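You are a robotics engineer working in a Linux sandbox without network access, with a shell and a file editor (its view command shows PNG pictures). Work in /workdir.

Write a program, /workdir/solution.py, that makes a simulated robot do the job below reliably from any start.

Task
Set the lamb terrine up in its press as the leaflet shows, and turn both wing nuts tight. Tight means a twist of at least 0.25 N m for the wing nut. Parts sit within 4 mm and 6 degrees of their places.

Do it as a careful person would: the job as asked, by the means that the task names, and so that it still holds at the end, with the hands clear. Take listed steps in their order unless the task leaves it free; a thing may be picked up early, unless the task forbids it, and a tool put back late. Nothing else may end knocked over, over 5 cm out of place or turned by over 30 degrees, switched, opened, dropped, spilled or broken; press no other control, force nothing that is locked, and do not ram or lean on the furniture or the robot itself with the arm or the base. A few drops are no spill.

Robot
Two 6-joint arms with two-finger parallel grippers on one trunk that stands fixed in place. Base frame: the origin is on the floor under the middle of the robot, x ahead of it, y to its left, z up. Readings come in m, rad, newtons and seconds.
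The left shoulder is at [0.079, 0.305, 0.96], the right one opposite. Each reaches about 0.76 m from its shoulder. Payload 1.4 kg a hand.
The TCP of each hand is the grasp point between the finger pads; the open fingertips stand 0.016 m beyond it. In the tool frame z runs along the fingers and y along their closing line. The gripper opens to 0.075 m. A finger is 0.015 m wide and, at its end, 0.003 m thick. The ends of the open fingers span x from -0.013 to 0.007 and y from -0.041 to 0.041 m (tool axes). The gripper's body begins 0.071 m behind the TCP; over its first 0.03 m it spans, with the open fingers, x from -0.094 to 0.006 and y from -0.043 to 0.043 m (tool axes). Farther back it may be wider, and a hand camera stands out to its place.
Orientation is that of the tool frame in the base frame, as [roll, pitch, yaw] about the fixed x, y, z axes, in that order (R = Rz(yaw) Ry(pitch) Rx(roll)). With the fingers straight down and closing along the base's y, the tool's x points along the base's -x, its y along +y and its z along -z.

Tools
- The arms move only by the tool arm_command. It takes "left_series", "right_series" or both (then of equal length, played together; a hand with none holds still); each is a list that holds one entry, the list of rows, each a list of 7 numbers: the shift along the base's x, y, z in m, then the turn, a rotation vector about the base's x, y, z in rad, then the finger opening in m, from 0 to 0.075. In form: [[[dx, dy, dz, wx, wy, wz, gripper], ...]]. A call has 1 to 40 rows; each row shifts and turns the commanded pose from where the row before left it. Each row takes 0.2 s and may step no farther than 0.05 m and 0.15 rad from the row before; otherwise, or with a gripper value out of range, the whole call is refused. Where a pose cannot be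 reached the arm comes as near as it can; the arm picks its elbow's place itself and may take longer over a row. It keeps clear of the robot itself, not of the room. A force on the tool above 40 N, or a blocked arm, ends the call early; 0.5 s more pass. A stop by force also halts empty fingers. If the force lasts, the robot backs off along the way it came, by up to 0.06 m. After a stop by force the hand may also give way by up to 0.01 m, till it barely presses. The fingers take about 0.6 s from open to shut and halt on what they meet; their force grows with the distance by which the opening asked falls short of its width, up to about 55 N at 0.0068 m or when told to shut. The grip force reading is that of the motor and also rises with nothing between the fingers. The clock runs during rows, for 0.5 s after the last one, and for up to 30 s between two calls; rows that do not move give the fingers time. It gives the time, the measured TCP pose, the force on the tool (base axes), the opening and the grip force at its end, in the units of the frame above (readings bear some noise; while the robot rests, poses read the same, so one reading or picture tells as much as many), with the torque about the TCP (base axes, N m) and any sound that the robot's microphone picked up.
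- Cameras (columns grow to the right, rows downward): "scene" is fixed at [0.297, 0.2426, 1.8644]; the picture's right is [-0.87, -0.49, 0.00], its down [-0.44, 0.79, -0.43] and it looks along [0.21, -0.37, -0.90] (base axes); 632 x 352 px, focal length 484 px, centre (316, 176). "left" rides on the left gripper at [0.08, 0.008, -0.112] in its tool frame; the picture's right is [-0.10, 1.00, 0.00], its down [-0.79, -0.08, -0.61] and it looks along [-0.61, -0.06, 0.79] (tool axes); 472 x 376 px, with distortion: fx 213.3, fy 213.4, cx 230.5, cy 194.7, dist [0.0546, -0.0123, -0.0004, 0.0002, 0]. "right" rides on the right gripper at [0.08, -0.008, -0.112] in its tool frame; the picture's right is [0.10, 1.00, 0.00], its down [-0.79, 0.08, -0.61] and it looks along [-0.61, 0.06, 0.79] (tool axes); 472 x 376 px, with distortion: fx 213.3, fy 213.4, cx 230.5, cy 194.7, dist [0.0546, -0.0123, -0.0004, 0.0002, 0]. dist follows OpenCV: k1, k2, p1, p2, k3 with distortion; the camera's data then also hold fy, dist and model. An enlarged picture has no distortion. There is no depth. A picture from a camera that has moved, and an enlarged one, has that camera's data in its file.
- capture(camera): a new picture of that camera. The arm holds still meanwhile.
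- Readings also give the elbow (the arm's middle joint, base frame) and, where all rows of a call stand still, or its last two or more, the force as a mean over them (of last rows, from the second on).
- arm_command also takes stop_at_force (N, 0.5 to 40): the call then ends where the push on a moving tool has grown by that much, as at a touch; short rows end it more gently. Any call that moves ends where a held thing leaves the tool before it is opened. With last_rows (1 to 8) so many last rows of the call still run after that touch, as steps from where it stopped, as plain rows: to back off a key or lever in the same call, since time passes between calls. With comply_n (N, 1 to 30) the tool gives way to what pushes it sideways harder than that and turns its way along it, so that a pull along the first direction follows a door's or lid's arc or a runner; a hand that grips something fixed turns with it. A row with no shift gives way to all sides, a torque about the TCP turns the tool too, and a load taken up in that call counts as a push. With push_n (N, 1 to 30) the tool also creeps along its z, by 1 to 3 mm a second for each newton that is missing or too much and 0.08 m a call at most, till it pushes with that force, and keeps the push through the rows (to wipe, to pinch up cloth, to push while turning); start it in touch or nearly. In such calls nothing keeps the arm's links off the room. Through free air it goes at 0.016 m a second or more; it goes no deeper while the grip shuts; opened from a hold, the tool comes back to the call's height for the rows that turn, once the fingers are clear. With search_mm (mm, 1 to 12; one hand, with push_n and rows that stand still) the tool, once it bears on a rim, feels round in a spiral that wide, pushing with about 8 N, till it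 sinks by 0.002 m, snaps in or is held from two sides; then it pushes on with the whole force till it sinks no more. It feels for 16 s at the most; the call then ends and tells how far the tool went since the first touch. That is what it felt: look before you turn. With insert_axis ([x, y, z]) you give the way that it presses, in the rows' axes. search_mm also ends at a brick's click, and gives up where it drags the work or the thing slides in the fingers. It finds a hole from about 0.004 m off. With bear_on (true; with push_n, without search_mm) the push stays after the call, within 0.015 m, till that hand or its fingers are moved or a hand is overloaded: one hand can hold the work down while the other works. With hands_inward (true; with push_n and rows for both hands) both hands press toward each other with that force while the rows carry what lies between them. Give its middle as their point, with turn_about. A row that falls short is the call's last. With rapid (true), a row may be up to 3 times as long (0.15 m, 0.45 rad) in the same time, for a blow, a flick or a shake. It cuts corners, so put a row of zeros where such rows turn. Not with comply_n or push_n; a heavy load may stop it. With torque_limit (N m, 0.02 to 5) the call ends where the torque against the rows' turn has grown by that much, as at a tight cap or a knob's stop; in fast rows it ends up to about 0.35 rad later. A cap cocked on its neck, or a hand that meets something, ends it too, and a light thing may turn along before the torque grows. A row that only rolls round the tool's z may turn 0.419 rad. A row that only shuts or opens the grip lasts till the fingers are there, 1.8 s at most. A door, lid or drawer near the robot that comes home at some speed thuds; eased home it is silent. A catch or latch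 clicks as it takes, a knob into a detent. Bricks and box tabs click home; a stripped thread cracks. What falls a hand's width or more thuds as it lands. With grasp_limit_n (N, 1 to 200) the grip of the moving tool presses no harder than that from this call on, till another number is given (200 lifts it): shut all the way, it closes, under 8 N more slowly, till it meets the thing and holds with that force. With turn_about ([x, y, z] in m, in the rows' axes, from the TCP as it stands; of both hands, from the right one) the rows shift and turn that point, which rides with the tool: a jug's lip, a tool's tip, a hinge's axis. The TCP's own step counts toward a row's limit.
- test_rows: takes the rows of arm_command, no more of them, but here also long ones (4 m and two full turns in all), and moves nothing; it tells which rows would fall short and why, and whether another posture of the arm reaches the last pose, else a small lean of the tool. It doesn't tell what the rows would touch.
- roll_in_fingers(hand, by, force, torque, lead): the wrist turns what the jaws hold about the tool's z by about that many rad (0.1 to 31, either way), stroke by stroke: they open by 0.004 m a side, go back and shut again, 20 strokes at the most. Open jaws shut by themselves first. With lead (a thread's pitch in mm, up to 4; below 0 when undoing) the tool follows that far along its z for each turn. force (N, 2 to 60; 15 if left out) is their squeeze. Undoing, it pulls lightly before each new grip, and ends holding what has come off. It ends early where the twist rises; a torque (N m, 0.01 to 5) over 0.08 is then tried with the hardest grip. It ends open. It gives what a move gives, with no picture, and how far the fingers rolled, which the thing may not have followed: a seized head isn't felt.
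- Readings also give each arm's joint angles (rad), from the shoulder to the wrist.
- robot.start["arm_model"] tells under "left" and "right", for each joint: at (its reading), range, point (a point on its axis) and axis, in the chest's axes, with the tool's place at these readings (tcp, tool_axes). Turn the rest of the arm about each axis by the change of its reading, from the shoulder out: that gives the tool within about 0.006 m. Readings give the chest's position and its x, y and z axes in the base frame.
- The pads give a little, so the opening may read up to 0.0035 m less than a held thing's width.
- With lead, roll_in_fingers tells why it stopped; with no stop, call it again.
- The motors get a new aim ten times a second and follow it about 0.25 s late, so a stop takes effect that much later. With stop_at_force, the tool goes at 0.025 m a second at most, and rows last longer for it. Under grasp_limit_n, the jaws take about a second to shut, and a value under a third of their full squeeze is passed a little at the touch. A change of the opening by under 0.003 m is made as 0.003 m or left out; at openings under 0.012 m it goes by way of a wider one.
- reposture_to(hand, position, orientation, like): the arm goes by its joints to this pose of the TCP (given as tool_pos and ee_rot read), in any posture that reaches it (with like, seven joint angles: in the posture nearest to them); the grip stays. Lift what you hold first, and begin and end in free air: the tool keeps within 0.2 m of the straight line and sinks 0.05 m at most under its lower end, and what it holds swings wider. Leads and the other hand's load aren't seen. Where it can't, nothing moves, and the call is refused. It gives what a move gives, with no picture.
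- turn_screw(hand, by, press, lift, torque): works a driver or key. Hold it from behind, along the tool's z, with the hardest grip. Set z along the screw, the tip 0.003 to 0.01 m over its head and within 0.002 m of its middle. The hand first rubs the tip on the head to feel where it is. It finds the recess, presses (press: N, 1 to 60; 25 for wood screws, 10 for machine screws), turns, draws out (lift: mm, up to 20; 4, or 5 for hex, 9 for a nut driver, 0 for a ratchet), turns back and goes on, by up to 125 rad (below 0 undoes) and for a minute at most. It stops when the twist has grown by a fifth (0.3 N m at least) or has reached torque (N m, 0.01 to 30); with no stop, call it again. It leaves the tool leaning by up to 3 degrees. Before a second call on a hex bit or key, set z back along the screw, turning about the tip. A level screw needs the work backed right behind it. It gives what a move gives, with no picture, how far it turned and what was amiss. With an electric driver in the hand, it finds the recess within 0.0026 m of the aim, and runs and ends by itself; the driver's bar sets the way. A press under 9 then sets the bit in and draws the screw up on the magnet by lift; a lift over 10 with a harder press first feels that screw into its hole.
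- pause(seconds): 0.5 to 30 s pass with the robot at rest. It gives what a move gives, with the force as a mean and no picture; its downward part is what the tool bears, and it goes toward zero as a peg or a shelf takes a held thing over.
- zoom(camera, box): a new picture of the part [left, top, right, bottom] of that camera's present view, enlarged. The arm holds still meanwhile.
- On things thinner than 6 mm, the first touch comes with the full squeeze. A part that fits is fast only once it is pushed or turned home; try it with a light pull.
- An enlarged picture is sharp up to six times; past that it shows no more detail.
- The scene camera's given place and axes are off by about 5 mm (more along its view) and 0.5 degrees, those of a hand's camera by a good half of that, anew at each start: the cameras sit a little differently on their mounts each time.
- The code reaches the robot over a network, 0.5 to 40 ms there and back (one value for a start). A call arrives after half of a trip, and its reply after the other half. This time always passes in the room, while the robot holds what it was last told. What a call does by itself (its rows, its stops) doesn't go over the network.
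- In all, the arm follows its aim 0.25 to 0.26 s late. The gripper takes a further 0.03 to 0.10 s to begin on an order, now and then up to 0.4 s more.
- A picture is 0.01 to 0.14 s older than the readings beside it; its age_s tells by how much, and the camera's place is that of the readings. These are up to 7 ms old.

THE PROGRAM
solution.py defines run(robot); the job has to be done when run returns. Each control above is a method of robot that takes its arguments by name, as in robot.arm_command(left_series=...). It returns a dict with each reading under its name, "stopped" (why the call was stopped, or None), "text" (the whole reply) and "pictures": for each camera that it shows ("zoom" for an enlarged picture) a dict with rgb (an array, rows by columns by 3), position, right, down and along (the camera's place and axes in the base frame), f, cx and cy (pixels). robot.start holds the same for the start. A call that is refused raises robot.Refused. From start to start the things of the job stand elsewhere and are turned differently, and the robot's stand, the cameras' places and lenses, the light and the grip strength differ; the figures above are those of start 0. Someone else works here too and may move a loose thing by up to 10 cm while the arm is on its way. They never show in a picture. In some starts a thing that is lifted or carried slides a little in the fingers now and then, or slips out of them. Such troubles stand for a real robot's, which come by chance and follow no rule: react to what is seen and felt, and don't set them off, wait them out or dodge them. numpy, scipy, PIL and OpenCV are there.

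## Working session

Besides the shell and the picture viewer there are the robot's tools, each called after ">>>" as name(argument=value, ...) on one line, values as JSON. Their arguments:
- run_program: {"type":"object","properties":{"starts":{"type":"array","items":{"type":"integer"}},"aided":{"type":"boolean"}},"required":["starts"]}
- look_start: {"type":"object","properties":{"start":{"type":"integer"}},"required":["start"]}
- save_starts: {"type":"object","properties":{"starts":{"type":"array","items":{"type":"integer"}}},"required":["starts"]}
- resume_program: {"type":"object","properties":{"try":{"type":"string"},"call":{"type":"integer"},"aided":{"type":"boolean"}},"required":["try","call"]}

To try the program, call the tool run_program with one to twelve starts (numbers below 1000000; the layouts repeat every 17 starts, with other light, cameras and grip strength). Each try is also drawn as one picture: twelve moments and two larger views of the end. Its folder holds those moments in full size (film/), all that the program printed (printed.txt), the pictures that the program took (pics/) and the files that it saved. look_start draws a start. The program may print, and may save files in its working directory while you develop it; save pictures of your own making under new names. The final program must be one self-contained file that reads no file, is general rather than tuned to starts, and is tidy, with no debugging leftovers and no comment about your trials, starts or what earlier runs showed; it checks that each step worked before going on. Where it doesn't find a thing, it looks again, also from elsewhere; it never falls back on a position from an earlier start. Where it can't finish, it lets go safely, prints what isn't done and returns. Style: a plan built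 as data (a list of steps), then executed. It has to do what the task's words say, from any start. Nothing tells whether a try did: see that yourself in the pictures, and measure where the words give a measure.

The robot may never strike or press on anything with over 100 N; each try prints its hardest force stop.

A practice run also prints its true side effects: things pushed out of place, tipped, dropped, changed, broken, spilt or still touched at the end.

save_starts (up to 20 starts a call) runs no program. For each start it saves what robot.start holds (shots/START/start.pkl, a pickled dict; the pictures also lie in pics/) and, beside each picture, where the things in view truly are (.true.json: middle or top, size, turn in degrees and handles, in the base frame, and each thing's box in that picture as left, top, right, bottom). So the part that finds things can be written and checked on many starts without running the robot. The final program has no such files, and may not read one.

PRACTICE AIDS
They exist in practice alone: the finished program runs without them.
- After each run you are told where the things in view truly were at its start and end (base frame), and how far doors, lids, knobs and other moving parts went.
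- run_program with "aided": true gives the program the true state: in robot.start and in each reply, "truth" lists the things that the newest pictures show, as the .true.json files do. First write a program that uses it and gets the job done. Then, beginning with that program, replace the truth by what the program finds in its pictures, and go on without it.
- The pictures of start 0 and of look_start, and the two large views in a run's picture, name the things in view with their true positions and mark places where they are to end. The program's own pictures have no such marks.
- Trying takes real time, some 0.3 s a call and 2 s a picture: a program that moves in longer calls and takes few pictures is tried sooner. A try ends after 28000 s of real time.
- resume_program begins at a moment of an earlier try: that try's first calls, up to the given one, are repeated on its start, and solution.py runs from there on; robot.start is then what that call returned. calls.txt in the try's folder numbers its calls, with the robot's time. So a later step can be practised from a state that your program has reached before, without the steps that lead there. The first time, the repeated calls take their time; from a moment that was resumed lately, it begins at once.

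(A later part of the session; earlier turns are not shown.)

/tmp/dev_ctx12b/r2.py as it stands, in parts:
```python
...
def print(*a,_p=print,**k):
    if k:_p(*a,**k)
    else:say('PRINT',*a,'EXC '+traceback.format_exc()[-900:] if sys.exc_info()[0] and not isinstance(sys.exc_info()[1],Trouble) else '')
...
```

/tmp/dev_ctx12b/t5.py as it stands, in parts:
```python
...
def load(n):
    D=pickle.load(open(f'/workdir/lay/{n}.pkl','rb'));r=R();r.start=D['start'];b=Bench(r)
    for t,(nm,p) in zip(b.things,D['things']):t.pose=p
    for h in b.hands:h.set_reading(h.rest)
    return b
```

View /tmp/ends.png

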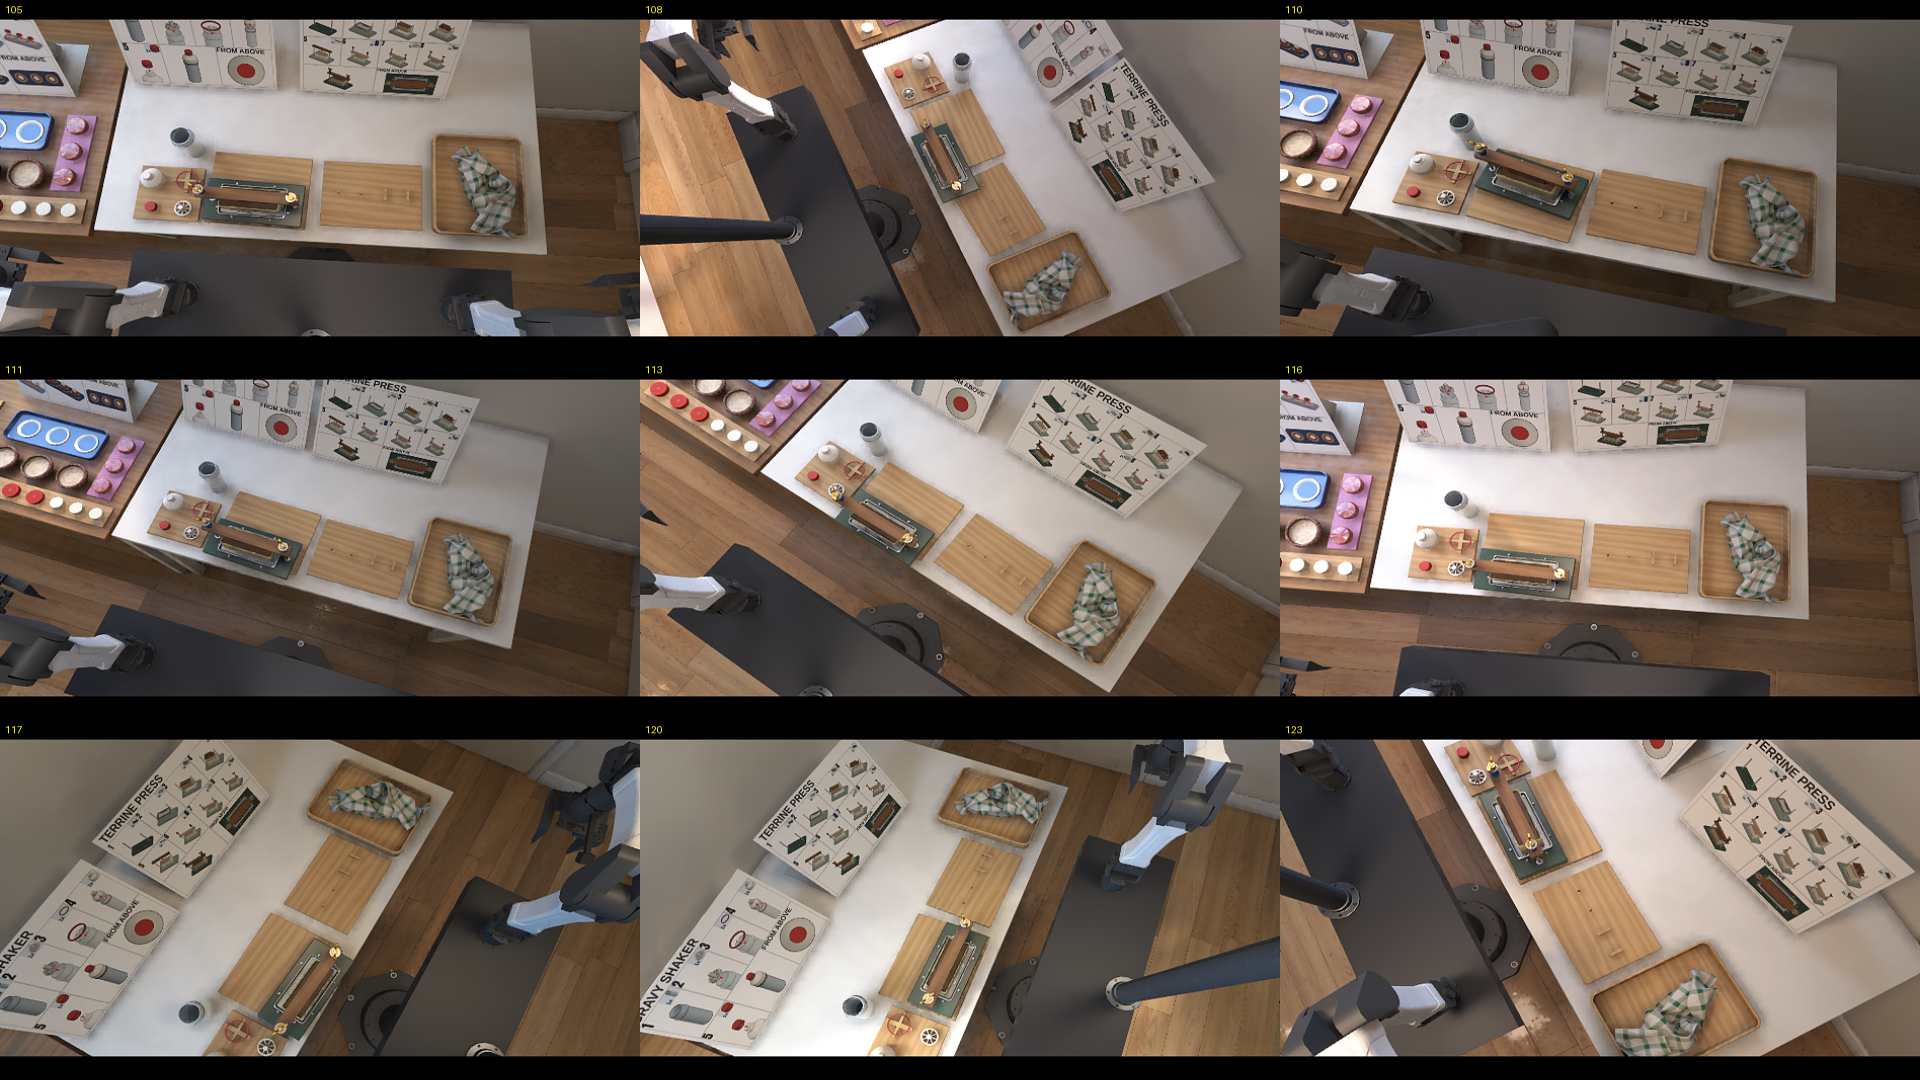

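```bash
cd /workdir; cat > /tmp/stacks.py <<'E'
import sys,glob,os,json
from PIL import Image, ImageDraw
run=sys.argv[1]; starts=sys.argv[2:]
W=Image.new('RGB',(300*6,300*((len(starts)+2)//3)))
for i,s in enumerate(starts):
    fs=sorted(glob.glob(f'runs/{run}_start{s}/pics/*_zoom.png'),key=lambda f:int(os.path.basename(f).split('_')[0]))
    for j,f in enumerate((fs[-4],fs[-1])):
        e=Image.open(f).convert('RGB'); e.thumbnail((300,300))
        ImageDraw.Draw(e).text((5,5),s+' '+os.path.basename(f),fill=(255,255,0))
        W.paste(e,(600*(i%3)+300*j,300*(i//3)))
W.save('/tmp/stacks.png')
E
python /tmp/stacks.py 029 105 108 110 111 113 116 117 120 123; awk '$2>1243 && $2<1640' runs/029_start102/calls.txt | awk '{printf "%s:%s:%s ", $1,$2,substr($4,1,3)}' | fold -w 220 | head -40
```

```text
1066:1243.1:zoo 1067:1243.1:zoo 1068:1243.1:zoo 1069:1243.1:zoo 1070:1243.1:zoo 1071:1251.2:arm 1072:1251.2:cap 1073:1251.5:cap 1074:1251.5:zoo 1075:1251.5:zoo 1076:1251.5:zoo 1077:1251.5:zoo 1078:1251.6:zoo 1079:1251.6:
zoo 1080:1251.6:zoo 1081:1251.6:zoo 1082:1251.6:zoo 1083:1259.1:arm 1084:1267.9:arm 1085:1267.9:zoo 1086:1268.0:zoo 1087:1274.3:arm 1088:1280.9:arm 1089:1280.9:zoo 1090:1282.1:arm 1091:1282.1:zoo 1092:1283.1:arm 1093:128
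4.3:arm 1094:1284.3:zoo 1095:1285.2:arm 1096:1286.3:arm 1097:1287.2:arm 1098:1288.1:arm 1099:1289.7:arm 1100:1291.5:arm 1101:1291.5:zoo 1102:1302.7:arm 1103:1304.2:arm 1104:1305.2:arm 1105:1305.2:zoo 1106:1306.7:arm 1107
:1308.0:arm 1108:1308.9:arm 1109:1310.0:arm 1110:1311.5:arm 1111:1311.5:zoo 1112:1320.3:arm 1113:1322.8:arm 1114:1328.8:arm 1115:1330.1:arm 1116:1330.1:zoo 1117:1330.3:zoo 1118:1331.0:zoo 1119:1332.3:arm 1120:1333.3:arm 
1121:1333.3:zoo 1122:1334.5:arm 1123:1334.6:zoo 1124:1335.6:arm 1125:1336.7:arm 1126:1336.7:zoo 1127:1337.8:arm 1128:1338.8:arm 1129:1339.7:arm 1130:1340.6:arm 1131:1342.2:arm 1132:1344.0:arm 1133:1344.0:zoo 1134:1344.2:
zoo 1135:1349.6:arm 1136:1350.5:arm 1137:1350.5:zoo 1138:1350.7:zoo 1139:1352.2:arm 1140:1352.2:zoo 1141:1353.4:arm 1142:1353.4:zoo 1143:1354.4:arm 1144:1356.0:arm 1145:1357.3:arm 1146:1358.2:arm 1147:1359.1:arm 1148:136
0.0:arm 1149:1361.0:arm 1150:1361.7:arm 1151:1362.4:arm 1152:1363.1:arm 1153:1363.8:arm 1154:1365.0:arm 1155:1366.5:arm 1156:1368.0:arm 1157:1369.5:arm 1158:1371.0:arm 1159:1371.8:arm 1160:1372.5:arm 1161:1373.6:arm 1162
:1375.1:arm 1163:1376.6:arm 1164:1378.2:arm 1165:1379.7:arm 1166:1381.2:arm 1167:1382.7:arm 1168:1384.2:arm 1169:1385.8:arm 1170:1387.3:arm 1171:1388.8:arm 1172:1390.3:arm 1173:1391.8:arm 1174:1393.4:arm 1175:1394.9:arm 
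1176:1396.4:arm 1177:1397.5:arm 1178:1406.0:arm 1179:1407.6:arm 1180:1408.9:arm 1181:1410.0:arm 1182:1411.5:arm 1183:1411.5:zoo 1184:1420.4:arm 1185:1421.5:arm 1186:1425.5:arm 1187:1426.8:arm 1188:1426.8:zoo 1189:1427.0:
zoo 1190:1436.3:arm 1191:1439.3:arm 1192:1439.3:zoo 1193:1440.8:arm 1194:1440.8:zoo 1195:1441.8:arm 1196:1442.9:arm 1197:1442.9:zoo 1198:1443.9:arm 1199:1444.8:arm 1200:1445.8:arm 1201:1446.7:arm 1202:1447.8:arm 1203:144
9.7:arm 1204:1449.7:zoo 1205:1454.3:arm 1206:1455.2:arm 1207:1455.2:zoo 1208:1456.7:arm 1209:1457.6:arm 1210:1458.9:arm 1211:1459.8:arm 1212:1460.9:arm 1213:1462.4:arm 1214:1462.4:zoo 1215:1466.6:arm 1216:1467.7:arm 1217
:1467.7:zoo 1218:1467.8:zoo 1219:1468.4:zoo 1220:1473.4:arm 1221:1475.2:arm 1222:1475.2:zoo 1223:1476.7:arm 1224:1476.7:zoo 1225:1477.7:arm 1226:1478.6:arm 1227:1479.7:arm 1228:1479.7:zoo 1229:1480.7:arm 1230:1481.6:arm 
1231:1482.6:arm 1232:1483.5:arm 1233:1484.6:arm 1234:1486.3:arm 1235:1486.3:zoo 1236:1496.9:arm 1237:1497.6:arm 1238:1498.6:arm 1239:1498.6:zoo 1240:1500.0:arm 1241:1500.9:arm 1242:1502.2:arm 1243:1503.2:arm 1244:1504.3:
arm 1245:1505.8:arm 1246:1505.8:zoo 1247:1511.3:arm 1248:1512.4:arm 1249:1512.4:zoo 1250:1512.6:zoo 1251:1514.3:arm 1252:1516.5:arm 1253:1516.5:zoo 1254:1517.8:arm 1255:1517.8:zoo 1256:1518.9:arm 1257:1519.8:arm 1258:152
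0.9:arm 1259:1520.9:zoo 1260:1522.7:arm 1261:1524.6:arm 1262:1524.6:zoo 1263:1524.7:zoo 1264:1526.3:arm 1265:1527.4:arm 1266:1528.3:arm 1267:1529.5:arm 1268:1535.5:arm 1269:1535.5:cap 1270:1535.5:zoo 1271:1535.5:zoo 1272
:1535.5:zoo 1273:1535.5:zoo 1274:1535.6:zoo 1275:1535.6:zoo 1276:1535.6:zoo 1277:1535.6:zoo 1278:1535.6:zoo 1279:1535.6:zoo 1280:1535.6:zoo 1281:1535.6:zoo 1282:1535.6:zoo 1283:1543.9:arm 1284:1543.9:cap 1285:1544.3:cap 
1286:1544.3:zoo 1287:1544.3:zoo 1288:1544.4:zoo 1289:1544.4:zoo 1290:1544.4:zoo 1291:1544.4:zoo 1292:1544.4:zoo 1293:1544.4:zoo 1294:1544.4:zoo 1295:1552.0:arm 1296:1557.0:arm 1297:1557.0:cap 1298:1557.3:cap 1299:1557.3:
zoo 1300:1557.3:zoo 1301:1557.4:zoo 1302:1557.4:zoo 1303:1557.4:zoo 1304:1557.4:zoo 1305:1557.4:zoo 1306:1557.4:zoo 1307:1557.4:zoo 1308:1564.3:arm 1309:1570.3:arm 1310:1570.3:cap 1311:1570.5:cap 1312:1570.5:zoo 1313:157
0.5:zoo 1314:1570.5:zoo 1315:1570.5:zoo 1316:1570.6:zoo 1317:1570.6:zoo 1318:1570.6:zoo 1319:1570.6:zoo 1320:1578.8:arm 1321:1584.8:arm 1322:1584.8:cap 1323:1585.2:cap 1324:1585.2:zoo 1325:1585.2:zoo 1326:1585.2:zoo 1327
:1585.2:zoo 1328:1585.2:zoo 1329:1585.2:zoo 1330:1585.3:zoo 1331:1585.3:zoo 1332:1585.3:zoo 1333:1592.8:arm 1334:1598.8:arm 1335:1598.8:cap 1336:1599.3:cap 1337:1599.3:zoo 1338:1599.3:zoo 1339:1599.3:zoo 1340:1599.3:zoo 
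1341:1599.3:zoo 1342:1599.3:zoo 1343:1599.4:zoo 1344:1599.4:zoo 1345:1599.4:zoo 1346:1608.6:arm 1347:1614.2:arm 1348:1614.2:cap 1349:1614.7:cap 1350:1614.7:zoo 1351:1614.8:zoo 1352:1614.8:zoo 1353:1614.8:zoo 1354:1614.8:
zoo 1355:1614.8:zoo 1356:1614.8:zoo 1357:1623.3:arm 1358:1624.4:arm 1359:1625.5:arm 1360:1625.5:cap 1361:1625.6:zoo 1362:1625.6:zoo 1363:1625.6:zoo 1364:1625.6:zoo 1365:1625.6:zoo 1366:1625.6:zoo 1367:1625.6:zoo 1368:162
5.6:zoo 1369:1625.6:zoo 1370:1625.6:zoo 1371:1625.6:zoo 1372:1625.7:zoo 1373:1625.7:zoo 1374:1633.8:arm 1375:1633.8:cap 1376:1634.2:cap 1377:1634.3:zoo 1378:1634.3:zoo 1379:1634.3:zoo 1380:1634.3:zoo 1381:1634.3:zoo 1382
:1634.3:zoo 1383:1634.3:zoo 1384:1634.3:zoo 1385:1634.3:zoo 
```

View /tmp/stacks.png

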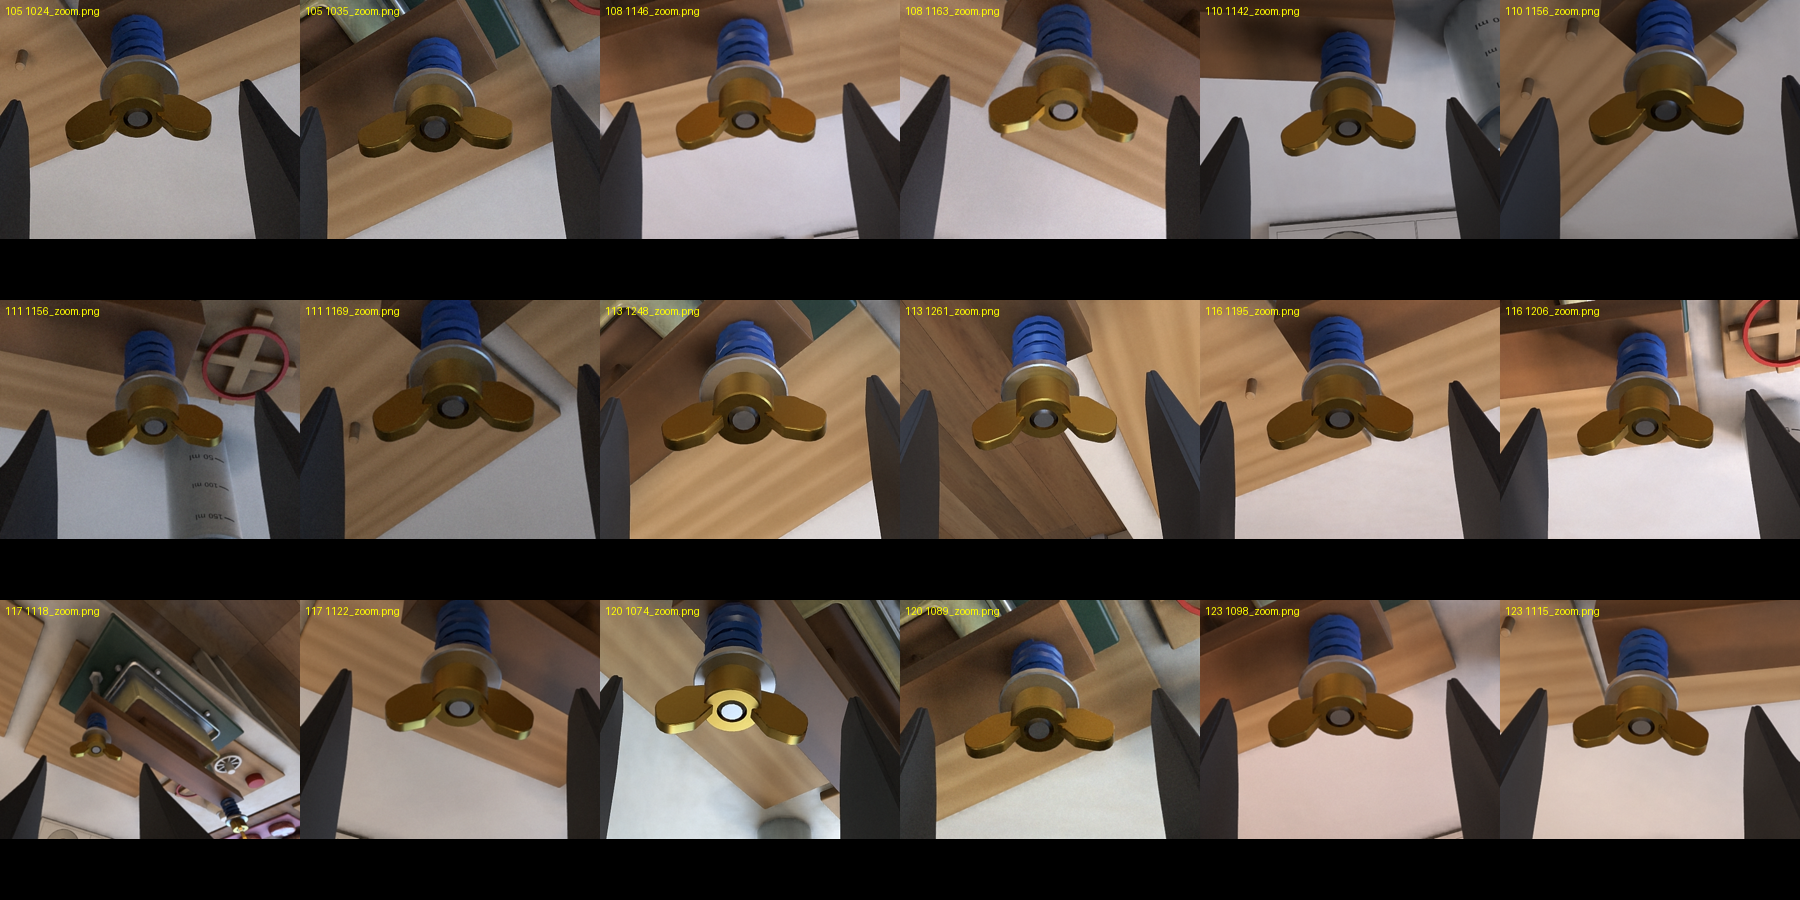

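```bash
cd /workdir; cat > /tmp/seq.py <<'E'
import sys,glob,os,json
from PIL import Image, ImageDraw
d=sys.argv[1]; a,b=int(sys.argv[2]),int(sys.argv[3])
fs=sorted(glob.glob(f'runs/{d}/pics/*.png'),key=lambda f:int(os.path.basename(f).split('_')[0]))
fs=[f for f in fs if a<=int(os.path.basename(f).split('_')[0])<=b]
n=6
W=Image.new('RGB',(300*n,250*((len(fs)+n-1)//n)))
for i,f in enumerate(fs):
    e=Image.open(f).convert('RGB'); e.thumbnail((300,250))
    j=json.load(open(f[:-4]+'.json'))
    ImageDraw.Draw(e).text((5,5),os.path.basename(f)+' '+str([round(v,3) for v in j['position']]),fill=(255,255,0))
    W.paste(e,(300*(i%n),250*(i//n)))
W.save('/tmp/seq.png'); print(len(fs))
E
ls runs/029_start102/pics | grep png | sort -n | awk -F_ '$1>1230 && $1<1400' | tr '\n' ' '; grep -c capture runs/029_start102/calls.txt; awk '$1<=1268' runs/029_start102/calls.txt | grep -c "capture\|zoom"
```

```text
1232_zoom.png 1237_zoom.png 1238_zoom.png 1241_zoom.png 1243_zoom.png 1246_zoom.png 1253_zoom.png 1257_zoom.png 1264_zoom.png 1267_zoom.png 1268_zoom.png 1269_zoom.png 1272_zoom.png 1274_zoom.png 1278_zoom.png 1285_zoom.png 1289_zoom.png 1296_zoom.png 1299_zoom.png 1300_zoom.png 1303_zoom.png 1305_zoom.png 1309_zoom.png 1312_zoom.png 1313_zoom.png 1320_scene.png 1321_zoom.png 1322_zoom.png 1323_zoom.png 1324_zoom.png 1325_zoom.png 1326_zoom.png 1327_zoom.png 1328_zoom.png 1329_zoom.png 1330_zoom.png 1331_zoom.png 1332_zoom.png 1333_zoom.png 1335_left.png 1336_left.png 1337_zoom.png 1338_zoom.png 1339_zoom.png 1340_zoom.png 1341_zoom.png 1342_zoom.png 1343_zoom.png 1344_zoom.png 1345_zoom.png 1348_right.png 1349_right.png 1350_zoom.png 1351_zoom.png 1352_zoom.png 1353_zoom.png 1354_zoom.png 1355_zoom.png 1356_zoom.png 1357_zoom.png 1358_zoom.png 1361_left.png 1362_left.png 1363_zoom.png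 1364_zoom.png 1365_zoom.png 1366_zoom.png 1367_zoom.png 1368_zoom.png 1369_zoom.png 1370_zoom.png 1373_right.png 1374_right.png 1375_zoom.png 1376_zoom.png 1377_zoom.png 1378_zoom.png 1379_zoom.png 1380_zoom.png 1381_zoom.png 1382_zoom.png 1383_zoom.png 1386_left.png 1387_left.png 1388_zoom.png 1389_zoom.png 1390_zoom.png 1391_zoom.png 1392_zoom.png 1393_zoom.png 1394_zoom.png 1395_zoom.png 1396_zoom.png 1399_right.png 92
607
```

```bash
cd /workdir; python /tmp/seq.py 029_start102 1238 1336
```

```text
39
```

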